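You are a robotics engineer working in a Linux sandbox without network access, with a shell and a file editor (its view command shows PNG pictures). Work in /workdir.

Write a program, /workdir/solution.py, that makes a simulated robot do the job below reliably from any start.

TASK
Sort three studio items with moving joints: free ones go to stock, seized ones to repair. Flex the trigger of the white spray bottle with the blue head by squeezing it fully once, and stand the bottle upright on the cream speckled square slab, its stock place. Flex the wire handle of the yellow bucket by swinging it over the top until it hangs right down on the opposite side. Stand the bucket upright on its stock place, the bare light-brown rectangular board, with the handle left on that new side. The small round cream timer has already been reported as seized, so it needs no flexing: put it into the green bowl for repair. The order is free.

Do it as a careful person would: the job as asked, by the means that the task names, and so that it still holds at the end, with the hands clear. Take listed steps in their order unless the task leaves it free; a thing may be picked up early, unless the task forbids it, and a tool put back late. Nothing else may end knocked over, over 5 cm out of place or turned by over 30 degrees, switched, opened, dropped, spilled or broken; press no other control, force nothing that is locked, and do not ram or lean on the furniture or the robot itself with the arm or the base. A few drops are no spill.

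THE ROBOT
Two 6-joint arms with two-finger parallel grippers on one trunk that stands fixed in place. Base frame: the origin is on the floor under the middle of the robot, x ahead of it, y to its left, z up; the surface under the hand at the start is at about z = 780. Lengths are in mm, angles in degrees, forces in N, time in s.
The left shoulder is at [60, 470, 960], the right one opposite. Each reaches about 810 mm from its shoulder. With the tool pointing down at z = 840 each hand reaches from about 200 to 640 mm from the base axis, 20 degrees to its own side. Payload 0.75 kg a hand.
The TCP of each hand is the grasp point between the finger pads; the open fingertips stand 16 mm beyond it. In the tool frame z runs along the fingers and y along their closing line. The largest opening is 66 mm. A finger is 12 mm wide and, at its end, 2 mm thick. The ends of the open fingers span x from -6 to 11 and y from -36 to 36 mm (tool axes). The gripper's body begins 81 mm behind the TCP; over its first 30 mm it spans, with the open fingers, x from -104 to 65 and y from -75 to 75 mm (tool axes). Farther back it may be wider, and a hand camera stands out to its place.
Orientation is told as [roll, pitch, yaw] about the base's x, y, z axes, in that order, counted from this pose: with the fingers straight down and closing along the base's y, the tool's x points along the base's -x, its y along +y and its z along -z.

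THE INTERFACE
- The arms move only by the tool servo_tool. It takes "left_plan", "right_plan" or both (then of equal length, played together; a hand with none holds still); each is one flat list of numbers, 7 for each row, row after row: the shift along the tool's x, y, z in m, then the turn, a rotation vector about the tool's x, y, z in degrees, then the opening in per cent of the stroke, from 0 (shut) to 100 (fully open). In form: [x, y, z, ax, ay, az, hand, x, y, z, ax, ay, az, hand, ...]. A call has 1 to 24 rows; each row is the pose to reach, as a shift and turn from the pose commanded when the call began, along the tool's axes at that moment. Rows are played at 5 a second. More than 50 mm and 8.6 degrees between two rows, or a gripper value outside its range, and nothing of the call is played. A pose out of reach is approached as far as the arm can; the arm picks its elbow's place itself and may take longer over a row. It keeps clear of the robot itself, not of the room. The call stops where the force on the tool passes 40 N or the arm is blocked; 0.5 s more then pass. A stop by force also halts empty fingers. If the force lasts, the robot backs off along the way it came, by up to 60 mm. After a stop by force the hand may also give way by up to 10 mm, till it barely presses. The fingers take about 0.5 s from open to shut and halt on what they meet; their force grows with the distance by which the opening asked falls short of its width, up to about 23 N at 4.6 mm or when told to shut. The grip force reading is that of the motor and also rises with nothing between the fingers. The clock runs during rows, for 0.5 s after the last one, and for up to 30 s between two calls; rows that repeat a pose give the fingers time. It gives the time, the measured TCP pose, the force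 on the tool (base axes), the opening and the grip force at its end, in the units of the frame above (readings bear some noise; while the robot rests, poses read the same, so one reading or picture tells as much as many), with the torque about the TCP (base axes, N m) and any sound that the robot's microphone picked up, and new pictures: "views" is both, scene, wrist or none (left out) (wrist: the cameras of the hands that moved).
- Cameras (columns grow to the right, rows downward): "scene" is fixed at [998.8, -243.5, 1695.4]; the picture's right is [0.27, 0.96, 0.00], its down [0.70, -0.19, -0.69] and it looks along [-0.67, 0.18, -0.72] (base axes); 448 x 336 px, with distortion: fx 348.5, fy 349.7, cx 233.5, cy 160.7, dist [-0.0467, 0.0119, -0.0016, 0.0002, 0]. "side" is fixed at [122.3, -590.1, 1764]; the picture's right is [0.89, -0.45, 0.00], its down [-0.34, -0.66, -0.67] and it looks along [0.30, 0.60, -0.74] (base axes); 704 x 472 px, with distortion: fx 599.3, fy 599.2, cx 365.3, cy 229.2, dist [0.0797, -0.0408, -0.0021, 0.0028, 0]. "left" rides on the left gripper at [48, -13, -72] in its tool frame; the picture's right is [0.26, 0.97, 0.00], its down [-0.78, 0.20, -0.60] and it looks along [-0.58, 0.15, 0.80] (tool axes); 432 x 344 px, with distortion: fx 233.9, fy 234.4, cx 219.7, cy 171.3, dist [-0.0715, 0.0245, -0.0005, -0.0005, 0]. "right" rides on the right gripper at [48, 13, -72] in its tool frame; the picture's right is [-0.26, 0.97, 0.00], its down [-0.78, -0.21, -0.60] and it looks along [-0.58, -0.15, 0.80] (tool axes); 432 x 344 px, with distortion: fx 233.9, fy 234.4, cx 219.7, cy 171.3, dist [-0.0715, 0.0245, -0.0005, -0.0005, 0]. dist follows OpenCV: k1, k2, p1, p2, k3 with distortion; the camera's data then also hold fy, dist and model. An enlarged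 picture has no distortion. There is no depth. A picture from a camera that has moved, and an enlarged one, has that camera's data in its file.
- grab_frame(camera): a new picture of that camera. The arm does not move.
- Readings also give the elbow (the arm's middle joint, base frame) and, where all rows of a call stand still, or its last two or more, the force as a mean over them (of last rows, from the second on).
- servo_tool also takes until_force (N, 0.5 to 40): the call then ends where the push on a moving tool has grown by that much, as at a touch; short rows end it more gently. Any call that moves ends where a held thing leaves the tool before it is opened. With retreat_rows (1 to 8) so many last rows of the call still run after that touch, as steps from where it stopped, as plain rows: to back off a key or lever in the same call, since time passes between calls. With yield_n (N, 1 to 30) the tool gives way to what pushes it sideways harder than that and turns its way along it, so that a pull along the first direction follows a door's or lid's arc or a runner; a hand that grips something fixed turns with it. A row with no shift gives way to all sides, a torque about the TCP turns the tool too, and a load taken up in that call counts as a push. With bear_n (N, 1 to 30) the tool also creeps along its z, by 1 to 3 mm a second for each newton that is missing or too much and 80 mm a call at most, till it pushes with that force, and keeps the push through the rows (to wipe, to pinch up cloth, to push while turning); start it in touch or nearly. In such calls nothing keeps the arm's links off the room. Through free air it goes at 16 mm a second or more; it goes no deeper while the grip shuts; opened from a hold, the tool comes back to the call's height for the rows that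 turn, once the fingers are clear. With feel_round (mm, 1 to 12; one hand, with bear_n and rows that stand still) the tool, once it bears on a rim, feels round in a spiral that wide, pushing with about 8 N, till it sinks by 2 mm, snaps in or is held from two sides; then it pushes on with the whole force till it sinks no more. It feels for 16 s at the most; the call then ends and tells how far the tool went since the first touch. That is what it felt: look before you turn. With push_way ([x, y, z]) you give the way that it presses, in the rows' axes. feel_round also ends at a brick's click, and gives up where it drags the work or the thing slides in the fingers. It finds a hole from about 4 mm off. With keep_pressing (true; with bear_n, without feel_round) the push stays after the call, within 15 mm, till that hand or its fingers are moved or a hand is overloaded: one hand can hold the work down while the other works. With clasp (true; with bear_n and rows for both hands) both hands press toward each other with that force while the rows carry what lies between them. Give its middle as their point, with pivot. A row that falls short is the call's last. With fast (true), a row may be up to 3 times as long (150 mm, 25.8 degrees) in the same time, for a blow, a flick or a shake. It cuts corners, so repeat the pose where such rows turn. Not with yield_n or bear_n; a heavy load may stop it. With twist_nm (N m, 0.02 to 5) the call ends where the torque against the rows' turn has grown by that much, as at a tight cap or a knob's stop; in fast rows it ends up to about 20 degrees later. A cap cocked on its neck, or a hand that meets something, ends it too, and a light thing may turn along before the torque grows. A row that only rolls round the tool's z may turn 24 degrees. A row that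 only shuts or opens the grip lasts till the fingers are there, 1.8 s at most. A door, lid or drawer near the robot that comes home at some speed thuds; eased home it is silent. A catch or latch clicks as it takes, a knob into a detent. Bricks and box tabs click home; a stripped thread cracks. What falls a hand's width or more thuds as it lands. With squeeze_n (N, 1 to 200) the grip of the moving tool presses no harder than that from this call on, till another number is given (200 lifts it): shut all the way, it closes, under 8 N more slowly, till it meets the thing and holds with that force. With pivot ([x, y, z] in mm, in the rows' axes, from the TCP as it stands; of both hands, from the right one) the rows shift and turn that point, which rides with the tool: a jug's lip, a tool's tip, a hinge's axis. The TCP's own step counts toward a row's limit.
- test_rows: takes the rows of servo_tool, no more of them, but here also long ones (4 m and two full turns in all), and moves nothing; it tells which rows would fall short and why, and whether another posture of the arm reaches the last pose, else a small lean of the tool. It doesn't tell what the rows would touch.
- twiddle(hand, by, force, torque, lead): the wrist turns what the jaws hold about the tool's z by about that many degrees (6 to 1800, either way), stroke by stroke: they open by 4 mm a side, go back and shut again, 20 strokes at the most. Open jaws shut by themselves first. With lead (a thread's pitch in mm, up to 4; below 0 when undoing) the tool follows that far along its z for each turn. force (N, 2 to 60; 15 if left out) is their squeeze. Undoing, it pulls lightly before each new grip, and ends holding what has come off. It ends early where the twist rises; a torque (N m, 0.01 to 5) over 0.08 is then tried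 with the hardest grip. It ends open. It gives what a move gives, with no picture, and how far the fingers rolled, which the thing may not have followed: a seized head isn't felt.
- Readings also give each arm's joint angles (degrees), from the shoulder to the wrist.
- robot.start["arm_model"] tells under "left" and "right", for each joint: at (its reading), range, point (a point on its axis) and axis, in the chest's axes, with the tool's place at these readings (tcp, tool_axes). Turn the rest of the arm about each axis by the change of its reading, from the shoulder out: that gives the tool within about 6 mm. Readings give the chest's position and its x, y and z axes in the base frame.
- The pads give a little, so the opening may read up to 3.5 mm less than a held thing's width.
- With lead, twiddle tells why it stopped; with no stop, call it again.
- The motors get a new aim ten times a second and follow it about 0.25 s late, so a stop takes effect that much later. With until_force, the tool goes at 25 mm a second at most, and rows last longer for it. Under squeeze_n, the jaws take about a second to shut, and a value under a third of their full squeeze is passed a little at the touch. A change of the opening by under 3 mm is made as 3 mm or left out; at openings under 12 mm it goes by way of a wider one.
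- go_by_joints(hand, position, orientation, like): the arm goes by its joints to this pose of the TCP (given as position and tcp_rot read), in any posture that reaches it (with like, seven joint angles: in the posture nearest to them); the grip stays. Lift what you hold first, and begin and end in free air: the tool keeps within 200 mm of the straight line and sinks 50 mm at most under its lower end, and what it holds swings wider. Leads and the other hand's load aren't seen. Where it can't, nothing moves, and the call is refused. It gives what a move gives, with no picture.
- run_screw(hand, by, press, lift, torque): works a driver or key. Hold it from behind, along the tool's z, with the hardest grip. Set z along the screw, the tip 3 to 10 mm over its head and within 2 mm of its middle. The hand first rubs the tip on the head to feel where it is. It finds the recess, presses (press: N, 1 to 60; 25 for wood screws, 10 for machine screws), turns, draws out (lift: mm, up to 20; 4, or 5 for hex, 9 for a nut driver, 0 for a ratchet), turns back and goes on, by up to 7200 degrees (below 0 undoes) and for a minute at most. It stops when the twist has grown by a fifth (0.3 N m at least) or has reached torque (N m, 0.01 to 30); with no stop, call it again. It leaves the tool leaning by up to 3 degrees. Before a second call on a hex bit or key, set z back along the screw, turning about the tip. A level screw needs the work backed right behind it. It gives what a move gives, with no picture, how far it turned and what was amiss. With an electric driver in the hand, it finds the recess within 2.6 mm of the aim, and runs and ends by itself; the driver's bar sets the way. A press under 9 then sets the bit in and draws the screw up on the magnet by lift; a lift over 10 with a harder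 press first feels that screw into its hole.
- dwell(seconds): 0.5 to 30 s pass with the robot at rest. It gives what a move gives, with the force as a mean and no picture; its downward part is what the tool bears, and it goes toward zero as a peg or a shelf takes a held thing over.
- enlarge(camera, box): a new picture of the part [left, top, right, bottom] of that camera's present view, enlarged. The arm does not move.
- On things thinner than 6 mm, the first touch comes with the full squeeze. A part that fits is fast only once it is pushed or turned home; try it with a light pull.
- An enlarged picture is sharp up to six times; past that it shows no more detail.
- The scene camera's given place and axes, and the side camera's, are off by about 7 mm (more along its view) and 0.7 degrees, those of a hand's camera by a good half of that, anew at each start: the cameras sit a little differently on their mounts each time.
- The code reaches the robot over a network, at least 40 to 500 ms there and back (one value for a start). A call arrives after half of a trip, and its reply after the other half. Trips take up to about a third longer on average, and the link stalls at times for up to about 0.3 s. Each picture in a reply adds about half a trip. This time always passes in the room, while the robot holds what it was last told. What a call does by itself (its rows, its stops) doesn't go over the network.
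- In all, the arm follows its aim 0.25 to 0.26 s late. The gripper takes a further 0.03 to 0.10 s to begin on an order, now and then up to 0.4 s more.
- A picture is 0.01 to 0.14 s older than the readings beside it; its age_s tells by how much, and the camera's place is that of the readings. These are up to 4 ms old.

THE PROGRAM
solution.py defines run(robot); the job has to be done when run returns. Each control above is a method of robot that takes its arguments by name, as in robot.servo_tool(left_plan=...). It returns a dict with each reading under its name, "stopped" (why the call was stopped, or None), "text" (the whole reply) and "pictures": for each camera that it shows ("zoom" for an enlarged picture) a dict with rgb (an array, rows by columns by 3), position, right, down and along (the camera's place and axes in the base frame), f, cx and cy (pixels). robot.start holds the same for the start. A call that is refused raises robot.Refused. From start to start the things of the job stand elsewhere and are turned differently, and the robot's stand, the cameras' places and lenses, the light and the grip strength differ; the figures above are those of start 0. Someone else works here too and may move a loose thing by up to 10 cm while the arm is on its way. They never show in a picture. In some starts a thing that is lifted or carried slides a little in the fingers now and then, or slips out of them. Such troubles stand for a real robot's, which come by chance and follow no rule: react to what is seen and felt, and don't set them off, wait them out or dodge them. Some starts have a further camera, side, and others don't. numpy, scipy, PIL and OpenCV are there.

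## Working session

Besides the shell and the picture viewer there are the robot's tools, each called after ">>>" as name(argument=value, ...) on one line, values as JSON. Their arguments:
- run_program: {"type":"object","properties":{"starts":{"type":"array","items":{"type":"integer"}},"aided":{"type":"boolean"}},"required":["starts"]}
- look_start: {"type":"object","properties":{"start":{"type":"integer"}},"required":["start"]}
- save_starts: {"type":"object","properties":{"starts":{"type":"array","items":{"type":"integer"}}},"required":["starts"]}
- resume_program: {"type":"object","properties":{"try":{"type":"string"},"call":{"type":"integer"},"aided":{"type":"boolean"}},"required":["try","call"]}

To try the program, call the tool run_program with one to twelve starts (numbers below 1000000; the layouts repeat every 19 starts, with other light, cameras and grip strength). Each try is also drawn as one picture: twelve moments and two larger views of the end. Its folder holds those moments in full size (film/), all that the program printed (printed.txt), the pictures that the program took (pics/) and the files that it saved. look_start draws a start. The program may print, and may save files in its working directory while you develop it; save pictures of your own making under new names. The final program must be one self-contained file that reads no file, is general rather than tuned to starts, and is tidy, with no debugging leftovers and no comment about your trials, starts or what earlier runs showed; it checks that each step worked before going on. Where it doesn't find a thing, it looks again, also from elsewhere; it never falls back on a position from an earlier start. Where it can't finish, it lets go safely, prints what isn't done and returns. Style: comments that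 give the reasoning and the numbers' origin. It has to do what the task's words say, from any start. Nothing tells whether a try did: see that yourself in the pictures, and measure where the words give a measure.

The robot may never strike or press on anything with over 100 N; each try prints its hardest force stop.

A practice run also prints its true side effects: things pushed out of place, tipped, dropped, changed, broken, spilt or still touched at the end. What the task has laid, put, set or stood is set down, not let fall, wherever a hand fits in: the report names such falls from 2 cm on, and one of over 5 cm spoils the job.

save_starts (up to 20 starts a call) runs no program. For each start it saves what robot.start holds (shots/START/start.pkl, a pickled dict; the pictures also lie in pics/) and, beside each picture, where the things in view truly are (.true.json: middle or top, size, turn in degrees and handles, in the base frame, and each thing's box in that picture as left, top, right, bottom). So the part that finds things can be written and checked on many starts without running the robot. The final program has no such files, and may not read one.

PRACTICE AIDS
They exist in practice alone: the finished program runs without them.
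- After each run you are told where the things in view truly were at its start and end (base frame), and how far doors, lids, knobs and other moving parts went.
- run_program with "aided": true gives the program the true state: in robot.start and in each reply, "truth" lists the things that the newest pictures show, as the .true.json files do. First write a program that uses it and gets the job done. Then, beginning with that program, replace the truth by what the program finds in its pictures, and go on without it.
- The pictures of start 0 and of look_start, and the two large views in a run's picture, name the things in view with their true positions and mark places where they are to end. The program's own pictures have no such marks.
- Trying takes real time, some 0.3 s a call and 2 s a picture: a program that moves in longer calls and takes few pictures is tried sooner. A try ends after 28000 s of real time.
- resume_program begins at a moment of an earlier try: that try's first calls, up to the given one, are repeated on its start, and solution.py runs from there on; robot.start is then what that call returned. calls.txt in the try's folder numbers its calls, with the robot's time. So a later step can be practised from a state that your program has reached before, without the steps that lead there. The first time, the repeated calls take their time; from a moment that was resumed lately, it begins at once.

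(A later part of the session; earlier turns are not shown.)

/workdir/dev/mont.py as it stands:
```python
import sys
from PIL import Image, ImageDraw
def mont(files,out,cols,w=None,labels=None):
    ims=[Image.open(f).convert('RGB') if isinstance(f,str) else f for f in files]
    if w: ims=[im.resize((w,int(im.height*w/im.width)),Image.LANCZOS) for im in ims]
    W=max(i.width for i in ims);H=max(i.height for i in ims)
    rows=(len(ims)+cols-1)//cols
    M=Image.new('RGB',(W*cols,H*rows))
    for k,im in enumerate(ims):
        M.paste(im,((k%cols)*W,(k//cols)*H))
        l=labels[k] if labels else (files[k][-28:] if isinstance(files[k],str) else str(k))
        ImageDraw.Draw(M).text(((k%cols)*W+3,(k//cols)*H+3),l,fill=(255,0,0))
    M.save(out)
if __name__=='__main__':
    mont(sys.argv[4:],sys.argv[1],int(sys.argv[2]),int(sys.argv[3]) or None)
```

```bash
        if self.arm not in (None, arm):
            self.withdraw()
        self.set_out(arm, posture)
        track = Track(bucket_with_handle(side * HANDLE_STOP), start)
        self.watch(track, "bucket", 54)
        approach, lift, arc = raising(side, slant, top_slant)
        self.close_in(track, "bucket", approach[1:], 1.2)
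        arm.move(*track.to_hand(*lift[0]), step=6, within=1.2)
        self.watch(track, "bucket", 8)
        self.guide(track, lift[1:])
        self.guide(track, arc[:1], FORK_OPENING)
        for part, swing, in ((arc[1:8], 40), (arc[8:15], 20), (arc[15:], 0)):
            self.guide(track, part)
            self.centre(track, side * swing)
        self.to_board(track, arc[-1], twist, goal_side)
        arc, out, last = lowering(goal_side, top_slant)
        for part, swing in ((arc[:6], 65 * 6 / 19), (arc[6:12], 65 * 12 / 19), (arc[12:], 65)):
            self.guide(track, part)
            self.centre(track, goal_side * swing)
        self.guide(track, out)
        arm.move(*track.to_hand(*last))
        self.centre(track, goal_side * HANDLE_STOP)
        self.withdraw()

    def on_board(self):
        return norm(self.survey.way("bucket", "board")) < 12

    def guide(self, track, stations, opening=None):
        path = [self.arm.q]
        for station in stations:
            goal = self.arm.joints_for(*track.to_hand(*station), path[-1])
            way = norm(forward(self.arm.hand, goal)[0] - forward(self.arm.hand, path[-1])[0])
            path += list(np.linspace(path[-1], goal, int(way / 9) + 2)[1:])
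        self.arm.follow(path[1:], opening)

    def centre(self, track, swing):
        """Corrects the track by where the roller is seen; not along its swing, though, for
        there it goes with the fingers. Returns whether it was seen."""
        view = self.arm.look()
        rot, shift = Track.seen_by(view)(track.x)
        rot, shift = rot @ rot_y(swing), shift + rot @ roller_at(swing)
        moves = np.mgrid[-8:9:1.6, -30:31:3, -16:17:1.6].reshape(3, -1).T
        score, move = roller_in(view, rot, shift, moves, 1.3)
        move, _, support = fit(view, ROLLER, lambda x: (rot, shift + rot @ x), move, np.zeros(3),
                               np.diag([6, 15, 10]) ** 2, 1.5)
        if score + support < 0.8:
            return False
        track.x[:3] += rot_z(track.yaw) @ rot_y(swing) @ (move * (0, 1, 1))
        return True

    def to_board(self, track, top, twist, goal_side):
        arm = self.arm
        rise = BOARD_TOP
        for _ in range(4):
            arm.move(*track.to_hand(*top), step=6, within=2)
            self.pick_up("handle", ROLLER_WIDTH, CARRY_HEIGHT + rise - BOARD_TOP)
            track.x[:4] += np.r_[self.survey.way("bucket", "board") + rise * UP, twist]
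            self.goal = track.yaw + 90 - 90 * goal_side
            pos, rot = track.to_hand(*top)
            self.carry(np.r_[pos[:2], arm.pos[2]], rot, step=11)
            self.set_down(pos[2])
            self.let_go(FORK_OPENING)
            self.centre(track, 0)
            rise = twist = 0
            if not self.survey.refresh("bucket", self.survey.place("board") + (0, 0, BOARD_TOP, 0)):
                raise Trouble("the bucket is not seen near the board")
            if self.on_board():
                return
        raise Trouble("the bucket does not come to stand in the middle of the board")


E
cat > parts/90_run.py <<'E'
# ----------------------------------------------------------------------------------------


def see_through(job, robot):
    """Tries a job until it is done. Returns whether it is."""
    for _ in range(6):
        try:
            job.attempt()
            return True
        except (Trouble, robot.Refused) as trouble:
            print(f"{job.title}: {trouble}; looking again")
        for _ in range(3):
            try:
                job.recover()
                break
            except (Trouble, robot.Refused) as trouble:
                print(f"{job.title}: {trouble}")
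    return False


def run(robot):
    arms = {hand: Arm(robot, hand) for hand in ("left", "right")}
    survey = Survey(robot, arms)
    for name in THINGS:
        try:
            survey.find(name)
        except Trouble as trouble:
            print(trouble)
    # The bucket comes last: on the board it would stand in the way to the other two.
    for kind in (TimerJob, BottleJob, BucketJob):
        print("done:" if see_through(kind(arms, survey), robot) else "NOT done:", kind.title)
E
cat > harness.py <<'E'
"dev wrapper: logs what core does, with truth when aided"
import sys,os,traceback; sys.path.insert(0,'/workdir/dev')
import core
from dv import *
class Spy:
    def __init__(s,robot):
        s._r=robot; s.start=robot.start; s.Refused=robot.Refused; s.th={t['name']:t for t in robot.start.get('truth',[]) or []}; s.last=robot.start; s.n=0; s.time=robot.start['time']; s.pics=[]; s.prev={}
    def __getattr__(s,name):
        f=getattr(s._r,name)
        def call(**kw):
            o=f(**kw); s.n+=1
            for t in o.get('truth',[]) or []: s.th[t['name']]=t
            if 'time' in o and 'left_position' in o: s.last=o
            if 'time' in o: s.time=o['time']
            if o.get('pictures'): s.pics.append((s.n,name,kw if name!='servo_tool' else {},o['pictures'],dict(s.th))); s.changes()
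            if o.get('stopped'): log('STOP',o['stopped'][:110])
            if o.get('sound'): log('SOUND',o['sound'])
            return o
        return call
    def changes(s):
        for k,n in list(NAMES.items())+[('handle','reclaim bucket handle'),('trigger','trigger of the water sprayer')]:
            t=s.th.get(n)
            if t is None: continue
            v=vec(t['now']) if k in('handle','trigger') else vec(*t['centre'],t['yaw'],t.get('tilt',0))
            if k in s.prev and np.abs(v-s.prev[k]).max()>1.5: log('  TRUE',k,v); s.prev[k]=v
            s.prev.setdefault(k,v)
S=[None]; F=[None]; V=[]
def log(*a): print('%d %.0fs'%(S[0].n,S[0].time),*a,file=F[0],flush=True)
def wrapm(cls,name,after):
    f=getattr(cls,name)
    def g(self,*a,**k):
        r=f(self,*a,**k); after(self,r,*a,**k); return r
    setattr(cls,name,g)
def name_of(shape): return next((k for k,v in THINGS.items() if v is shape),'bucket+h')
def upd(t,r,view,reach):
    log('  track',name_of(t.shape),'off',None if r is None else round(r,1),t.x,'sup %.2f'%t.support); overlay(view,[(t.shape,Track.seen_by(view)(t.x))],1).save('v%03d.jpg'%S[0].n)
wrapm(Track,'update',upd)
def sighted(s,r,cam,shape,*a):
    T=true_pose(name_of(shape),S[0].th)
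    log('  sight',cam,name_of(shape),'%.2f'%r[0],r[1],'' if T is None or r[1] is None else 'err %s'%(r[1]-T)[:2])
wrapm(Survey,'sight',sighted)
def st(a): return 'p %s q %s gap %.1f grip %.1f F %s'%(a.pos,a.q.round(),a.gap,a.grip,a.force)
def fing(a,r,*x,**k):
    log('fingers',a.hand,x,k,st(a))
    if S[0].th and TRUTH[0]: S[0].grab_frame(camera=a.hand)
TRUTH=[True]
wrapm(Arm,'fingers',fing)
wrapm(Arm,'travel',lambda a,r,*x,**k:log('travel',a.hand,st(a)))
wrapm(Job,'set_down',lambda j,r,level:log('set_down level %.1f'%level,st(j.arm)))
wrapm(Job,'close_in',lambda j,r,track,name,stations,*a:log('close_in',name,'err',rot_z(-track.yaw)@(j.arm.pos-track.to_hand(*stations[-1])[0])))
wrapm(BucketJob,'handle_in',lambda j,r,*a:log('handle_in',r))
wrapm(BucketJob,'plan',lambda j,r,*a:log('plan',r[0].hand,r[2:]))
_fit=core.fit; _ri=core.roller_in; last={}
def fit2(view,shape,placed,*a):
    r=_fit(view,shape,placed,*a)
    if shape is ROLLER:
        log('  roller score %.2f'%last['s'][0],last['s'][1],'->',r[0],'sup %.2f'%r[2]); overlay(view,[(shape,placed(r[0]))],1).save('v%03d.jpg'%S[0].n); V.append((S[0].n,view.rgb.astype(np.uint8),view.tint,view.covered.astype(np.uint8),view.f,view.c,placed(np.zeros(3))))
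    return r
def ri2(*a): last['s']=_ri(*a); return last['s']
core.fit=fit2; core.roller_in=ri2
def _print(*a): log('PRINT',*a); print(*a)
core.print=_print
def run(robot):
    S[0]=Spy(robot); F[0]=open('log.txt','w')
    try: core.run(S[0])
    except Exception: log(traceback.format_exc()); print(traceback.format_exc()[-400:])
    finally: pickle.dump((robot.start,S[0].pics),open('spy.pkl','wb')); pickle.dump(V,open('roller.pkl','wb'))
E
sh build.sh; cd ..; cat > solution.py <<'E'
import sys; sys.path.insert(0,'/workdir/dev')
from harness import run
E
python3 -c "import solution"
```

```text
(no output)
```

>>> run_program(starts=[0], aided=true)

```text
start 0: the program ran to its end; ended at 358 s after 291 calls; force stops 0; side effects: none; picture: runs/018_start0/film.png
truly, at the start (base frame, mm): kitchen timer middle [304.0, 220.0, 797.0], turned 9.0 degrees; scrap bowl middle [324.0, 389.0, 806.0], turned 92.0 degrees; reclaim bucket handle middle [347.0, -240.0, 1018.0], turned to 93.0 degrees (shut 93.0, open -93.0); trigger of the water sprayer middle [570.0, 92.0, 939.0], turned to -0.0 degrees (shut 0.0, open 22.0); water sprayer middle [570.0, 63.0, 882.0], turned -90.0 degrees; kiln shelf middle [531.0, 311.0, 785.0], turned -85.0 degrees; reclaim bucket middle [480.0, -240.0, 912.0], turned -90.0 degrees; spare board middle [400.0, 20.0, 783.0], turned -90.0 degrees; dial middle [304.0, 220.0, 828.0], turned to 0.0 degrees (shut 0.0, open 355.0)
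truly, at the end (base frame, mm): kitchen timer middle [325.0, 385.0, 804.0], turned 38.0 degrees; scrap bowl middle [325.0, 389.0, 806.0], turned 92.0 degrees; reclaim bucket handle middle [487.0, -242.0, 1158.0], turned to -3.9 degrees (shut 93.0, open -93.0); trigger of the water sprayer middle [533.0, 344.0, 949.0], turned to -0.0 degrees (shut 0.0, open 22.0); water sprayer middle [530.0, 315.0, 892.0], turned -96.0 degrees; kiln shelf middle [531.0, 311.0, 785.0], turned -85.0 degrees; reclaim bucket middle [478.0, -243.0, 912.0], turned -88.0 degrees; spare board middle [400.0, 20.0, 783.0], turned -90.0 degrees; dial middle [325.0, 385.0, 835.0], turned to 0.0 degrees (shut 0.0, open 355.0)
truly, parts that move: reclaim bucket handle turns from 93 (shut) to -93 (open) degrees: 93 at the start, -3.9 to 93 on the way, -3.9 at the end; trigger of the water sprayer turns from 0 (shut) to 22 (open) degrees: -0 at the start, -0 to 22 on the way, -0 at the end; dial turns from 0 (shut) to 355 (open) degrees: 0 at the start, 0 to 0 on the way, 0 at the end
done: timer into the bowl
done: spray bottle flexed and on the slab
bucket handle swung over and bucket on the board: the fingers missed the handle; looking again
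bucket handle swung over and bucket on the board: the bucket is no longer where it was; looking again
bucket handle swung over and bucket on the board: the bucket is no longer where it was; looking again
bucket handle swung over and bucket on the board: the bucket is no longer where it was; looking again
bucket handle swung over and bucket on the board: the bucket is no longer where it was; looking again
bucket handle swung over and bucket on the board: the bucket is no longer where it was; looking again
NOT done: bucket handle swung over and bucket on the board
```

```bash
cd /workdir/runs/018_start0; cut -c1-170 log.txt | head -120
```

```text
2 0s   sight scene timer 0.90 [291.6 216.6 779.9  -3.2] err [-12.4  -3.4]
4 0s   sight side timer 0.97 [299.8 218.6 779.9   4.5] err [-4.2 -1.4]
6 0s   sight scene bowl 0.77 [314.  384.8 780.3   1.9] err [-10.   -4.2]
8 0s   sight side bowl 0.89 [320.2 386.8 780.2  -1.3] err [-3.8 -2.2]
10 0s   sight scene bottle 0.84 [561.3  44.4 779.8  89.5] err [-8.7 -5.6]
12 0s   sight side bottle 0.85 [566.2  43.6 780.6  89.8] err [-3.8 -6.4]
14 0s   sight scene slab 0.82 [522.5 302.  780.9   5. ] err [-8.5 -9. ]
16 0s   sight side slab 0.81 [524.7 300.9 780.9   3.6] err [ -6.3 -10.1]
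18 0s   sight scene bucket 0.86 [ 469.2 -245.9  780.5   -1.1] err [-10.8  -5.9]
20 0s   sight side bucket 0.76 [ 477.4 -246.3  780.1   -7.3] err [-2.6 -6.3]
24 0s   sight scene board 0.66 [389.1  14.5 780.7   0. ] err [-10.9  -5.5]
26 0s   sight side board 0.72 [393.4  14.8 780.7  -0.3] err [-6.6 -5.2]
28 0s   sight scene bowl 0.77 [314.  384.8 780.3   2.5] err [-10.   -4.2]
30 0s   sight side bowl 0.89 [320.2 386.9 780.2  -1.3] err [-3.8 -2.1]
32 0s   sight scene timer 0.90 [291.7 216.6 779.9  -2.8] err [-12.3  -3.4]
34 0s   sight side timer 0.96 [299.8 218.4 780.   -0. ] err [-4.2 -1.6]
35 20s travel left p [247.9 271.5 999.6] q [ 47. -15. 117.  -0.  78.  -0.] gap 66.0 grip 0.1 F [ 2.5 -0.6  7.6]
36 20s   track timer off 8.8 [301.6 220.2 774.1 -46.9   2.2  -1.5  -0.2] sup 0.86
38 22s   track timer off 6.8 [303.3 221.1 780.6 -46.9   2.   -2.4  -0. ] sup 0.94
40 24s   track timer off 1.9 [301.5 220.4 781.2 -46.9   2.1  -2.3  -0.7] sup 0.96
44 28s   track timer off 0.5 [301.7 220.7 781.5 -46.9   2.   -2.2  -0.7] sup 0.98
44 28s close_in timer err [-0.3  0.2 -0.7]
47 31s   track timer off 0.4 [301.8 220.9 781.2 -46.9   1.9  -2.2  -0.7] sup 0.93
49 35s fingers left (0,) {} p [301.9 220.1 817.9] q [ 44.  16. 120.   4.  44.  -5.] gap 60.8 grip 22.6 F [-1.4  3.4  4.8]
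54 43s   TRUE timer [286. 404. 874.  39.   1.]
54 43s   track bowl off 1.0 [324.  388.7 780.8 -18.    1.9  -2.2  -0.8] sup 0.41
56 46s   TRUE timer [325. 391. 868.  39.   1.]
56 46s   track bowl off 1.8 [323.5 387.2 780.  -18.5   2.4  -2.3  -1.5] sup 0.67
58 47s   TRUE timer [325. 388. 866.  39.   1.]
58 47s   track bowl off 0.2 [323.6 387.3 779.9 -18.6   2.5  -2.3  -1.5] sup 0.68
58 47s close_in bowl err [ 1.2 -0.3  1.3]
60 53s STOP stopped in row 9 (left hand): the force on the tool changed by as much as was asked; the commanded pose now li
60 53s set_down level 822.9 p [325.  385.4 823.8] q [ 16.   6. 134.   4.  41.  -5.] gap 60.8 grip 22.6 F [-3.9  0.5 -2.1]
61 55s fingers left (66.0,) {} p [324.9 385.4 823.8] q [ 16.   6. 134.   4.  41.  -5.] gap 66.0 grip 0.1 F [ 4.2 -1.  -0.6]
62 55s   TRUE timer [325. 385. 804.  38.   0.]
65 60s   track bowl off 1.8 [321.9 387.4 779.6 -18.4   3.3  -0.8  -1.4] sup 0.94
65 60s   track timer off 4.0 [327.  385.2 787.5 -18.7   3.8  -1.8  -1.4] sup 0.91
67 64s travel left p [ 299.9  470.2 1160.3] q [  0. -19.  90.   0. 109.   0.] gap 66.0 grip 0.1 F [ -8.9  -0.8 -11.4]
67 64s PRINT done: timer into the bowl
69 64s   sight scene slab 0.81 [522.4 302.1 780.8   5.1] err [-8.6 -8.9]
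71 64s   sight side slab 0.82 [524.2 301.4 781.1   4.4] err [-6.8 -9.6]
73 64s   sight scene bottle 0.84 [561.3  44.4 779.8  89.6] err [-8.7 -5.6]
75 64s   sight side bottle 0.85 [566.3  43.6 780.5  89.8] err [-3.7 -6.4]
78 82s travel left p [441.2  55.4 959.9] q [ 67.  36.  92.  81. -70. -51.] gap 66.0 grip 0.0 F [-1.   0.1  4.3]
79 82s   track bottle off 33.8 [578.1  71.3 766.4  94.8   3.3   0.2  -0.6] sup 0.88
81 84s   track bottle off 5.5 [576.2  69.3 771.2  92.9   3.5  -1.5  -0.4] sup 0.66
83 86s   track bottle off 1.8 [575.4  67.9 772.1  92.4   3.5  -2.1  -0.4] sup 0.64
85 87s   track bottle off 1.1 [575.1  66.9 772.   91.9   3.7  -2.6  -0.8] sup 0.64
91 93s   track bottle off 0.3 [575.2  66.6 772.1  91.8   3.7  -2.6  -0.9] sup 0.60
96 99s   track bottle off 0.2 [575.3  66.4 772.2  91.7   3.6  -2.6  -0.9] sup 0.60
96 99s close_in bottle err [0.1 0.4 0.6]
100 106s fingers left (0,) {} p [571.6  80.8 932.6] q [ 52.  46.  76.  78. -57. -52.] gap 51.1 grip 22.8 F [-3.4  4.2  3.5]
101 106s   TRUE bottle [571.  68. 882. -92.   0.]
101 106s   TRUE trigger [22.]
102 108s fingers left (0,) {} p [571.7  80.7 932.6] q [ 52.  46.  76.  78. -56. -53.] gap 51.1 grip 22.8 F [-3.5  2.8  4. ]
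104 110s fingers left (66.0,) {} p [572.6  81.9 932.4] q [ 52.  46.  76.  78. -56. -53.] gap 66.0 grip 0.0 F [-4.1  2.8  2.7]
105 110s   TRUE bottle [571.  62. 882. -91.   0.]
105 110s   TRUE trigger [0.1]
110 127s travel left p [ 297.4  470.3 1160. ] q [ -0. -20.  91.   0. 109.  -0.] gap 66.0 grip 0.1 F [ 4.1 -0.8 -1.3]
112 127s   sight scene slab 0.82 [522.1 303.5 780.3   5.1] err [-8.9 -7.5]
114 127s   sight side slab 0.81 [524.6 301.1 781.4   4.8] err [-6.4 -9.9]
116 127s   sight scene bottle 0.85 [561.1  43.  779.9  87.1] err [-8.5 -6. ]
118 127s   sight side bottle 0.81 [565.9  42.1 780.6  87.4] err [-3.6 -6.9]
121 144s travel left p [439.4  48.4 941.6] q [ 67.  38.  93.  79. -68. -49.] gap 44.0 grip 0.1 F [ 0.1 -1.6  4.1]
122 144s   track bottle off 40.6 [588.4  73.9 773.6  81.1   1.1  -1.4   0.2] sup 0.71
124 147s   track bottle off 9.9 [586.8  67.7 781.1  84.    0.7  -1.8  -0.2] sup 0.47
127 150s   track bottle off 5.3 [582.2  65.6 779.6  83.4   0.7  -2.3  -1.5] sup 0.42
130 153s   track bottle off 1.1 [581.7  65.6 778.6  83.4   1.   -2.3  -1.8] sup 0.56
130 153s close_in bottle err [0.7 0.2 0.5]
133 158s fingers left (0,) {} p [579.2  66.2 924.9] q [ 51.  47.  77.  71. -51. -51.] gap 27.9 grip 23.3 F [-6.7  8.5  3. ]
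138 167s   TRUE bottle [531. 318. 914. -93.   1.]
139 167s   sight scene slab 0.67 [522.7 300.1 780.9   5.1] err [ -8.3 -10.9]
141 167s   sight side slab 0.73 [524.8 299.9 781.4   3.4] err [ -6.2 -11.1]
143 173s STOP stopped in row 10 (left hand): the force on the tool changed by as much as was asked; the commanded pose now l
143 173s set_down level 935.2 p [537.7 322.7 938.3] q [ 26.  20. 130.  27. -55. -12.] gap 27.9 grip 23.3 F [ 0.5 -2.5 -3.8]
144 174s fingers left (44.0,) {} p [537.4 323.2 935.1] q [ 26.  20. 130.  28. -54. -12.] gap 43.7 grip 0.0 F [ 3.4 -4.3 -4.7]
145 174s   TRUE bottle [530. 315. 892. -95.   0.]
148 189s travel left p [ 299.9  472.4 1160.4] q [ -1. -20.  91.   1. 108.  -1.] gap 44.0 grip 0.0 F [ 7.8 -0.6  5.8]
152 189s   sight scene slab 0.70 [522.3 300.  780.1   5.2] err [ -8.7 -11. ]
156 189s   sight side slab 0.65 [525.1 300.  780.5   3.5] err [ -5.9 -11. ]
158 189s   sight scene bottle 0.78 [514.4 303.8 780.7  83.5] err [-14.2   1.7]
162 189s   sight side bottle 0.65 [530.7 308.  780.9  83.7] err [2.  5.9]
164 189s   sight scene bottle 0.78 [520.4 296.7 789.8  83.7] err [-8.2 -5.4]
166 189s   sight side bottle 0.73 [525.7 296.9 790.7  83.6] err [-3.  -5.2]
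166 189s PRINT done: spray bottle flexed and on the slab
168 189s   sight scene board 0.75 [389.6  14.3 781.2  -0.1] err [-10.4  -5.7]
170 189s   sight side board 0.72 [393.4  14.5 781.2  -0.3] err [-6.6 -5.5]
172 189s   sight scene bucket 0.86 [ 469.2 -245.9  780.5   -2.6] err [-10.8  -5.9]
174 189s   sight side bucket 0.76 [ 477.2 -246.3  780.2   -6.6] err [-2.8 -6.3]
175 207s travel right p [ 210.1 -206.3 1084.2] q [ 93.  -6. 112. -56.  99.  15.] gap 66.0 grip 0.0 F [1.  1.1 5.4]
176 207s   track bucket off 24.6 [ 483.2 -224.2  785.5   -0.4    1.9    0.6   -0.6] sup 0.70
176 207s handle_in (np.float64(0.9926229119300842), -1, 3)
176 207s plan right (array([ 473.2, -246.1,  780.3,    3. ]), -1, 1, -15, 60, -35)
177 209s travel right p [ 208.1 -218.1 1083.6] q [ 94.  -9. 116. -57.  98.  15.] gap 66.0 grip 0.1 F [-1.2 12.9  1.4]
178 209s   track bucket+h off 20.6 [ 480.2 -227.4  785.4    1.6    1.5    0.8   -0.3] sup 0.86
180 211s   track bucket+h off 3.1 [ 478.7 -225.5  783.5    1.7    1.9    0.7    0.2] sup 0.61
182 213s   track bucket+h off 0.8 [ 479.2 -226.   783.5    1.9    2.1    0.7    0.1] sup 0.60
185 216s   track bucket+h off 0.2 [ 479.2 -225.8  783.6    1.9    2.2    0.8    0.1] sup 0.61
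185 216s close_in bucket err [ 0.5 -0.7  0.5]
189 220s   track bucket+h off 0.7 [ 479.2 -226.5  783.5    1.8    2.2    0.9   -0. ] sup 0.54
193 229s   TRUE bucket [ 478. -242.  912.  -88.    0.]
193 229s   TRUE handle [41.4]
193 229s   roller score 0.77 [-3.2 -9.  -6.4] -> [-3.7 -9.8 -4.2] sup 0.52
195 232s   TRUE handle [20.1]
195 232s   roller score 0.59 [-4.8 -6.  -3.2] -> [-3.9 -5.8 -4.2] sup 0.74
197 235s   TRUE handle [-0.9]
197 235s   roller score 0.53 [ -3.2 -21.  -14.4] -> [ -4.4  -4.5 -13.3] sup 0.42
199 239s fingers right (0,) {} p [ 484.6 -231.  1149.1] q [  9.  15.  71.  58.  86. -83.] gap 14.3 grip 23.0 F [-1.7  0.8 -1.3]
200 239s   TRUE handle [-3.9]
200 239s PRINT bucket handle swung over and bucket on the board: the fingers missed the handle; looking again
201 241s fingers right (28.3,) {} p [ 484.3 -230.8 1150. ] q [  9.  15.  71.  58.  86. -83.] gap 28.2 grip 0.1 F [ 6.1  3.  -0.9]
204 248s travel right p [ 302.6 -470.1 1156.3] q [ -0. -19.  91.   0. 109.  -0.] gap 28.2 grip 0.0 F [11.2 -0.8  7.2]
206 248s   sight scene board 0.77 [389.9  14.3 781.6  -0.1] err [-10.1  -5.7]
208 248s   sight side board 0.76 [393.3  14.2 781.7  -0.3] err [-6.7 -5.8]
210 248s   sight scene bucket 0.73 [ 467.1 -248.2  780.4  -11.2] err [-10.9  -5.2]
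212 248s   sight side bucket 0.70 [ 474.9 -248.7  780.1  -10.9] err [-3.1 -5.7]
213 256s travel right p [ 206.3 -209.5 1084.9] q [ 94.  -6. 113. -56. 100.  16.] gap 66.0 grip 0.0 F [0.5 0.7 5.2]
214 256s   track bucket off 26.0 [ 481.2 -225.   784.5   -2.     1.8    0.8   -0.3] sup 0.67
214 256s handle_in (np.float64(0.6909481287002563), -1, 297)
214 256s plan right (array([ 471. , -248.5,  780.3,  297. ]), -1, 1, 35, 60, 15)
```

```bash
cd /workdir/runs/018_start0; ls v*.jpg | tr '\n' ' '; python3 ../../dev/mont.py ../../dev/m.png 4 432 v054.jpg v058.jpg v096.jpg v127.jpg v193.jpg v195.jpg v197.jpg v214.jpg
```

```text
v036.jpg v038.jpg v040.jpg v044.jpg v047.jpg v054.jpg v056.jpg v058.jpg v065.jpg v079.jpg v081.jpg v083.jpg v085.jpg v091.jpg v096.jpg v122.jpg v124.jpg v127.jpg v130.jpg v176.jpg v178.jpg v180.jpg v182.jpg v185.jpg v189.jpg v193.jpg v195.jpg v197.jpg v214.jpg v216.jpg v233.jpg v235.jpg v250.jpg v252.jpg v266.jpg v268.jpg v284.jpg v286.jpg 
```

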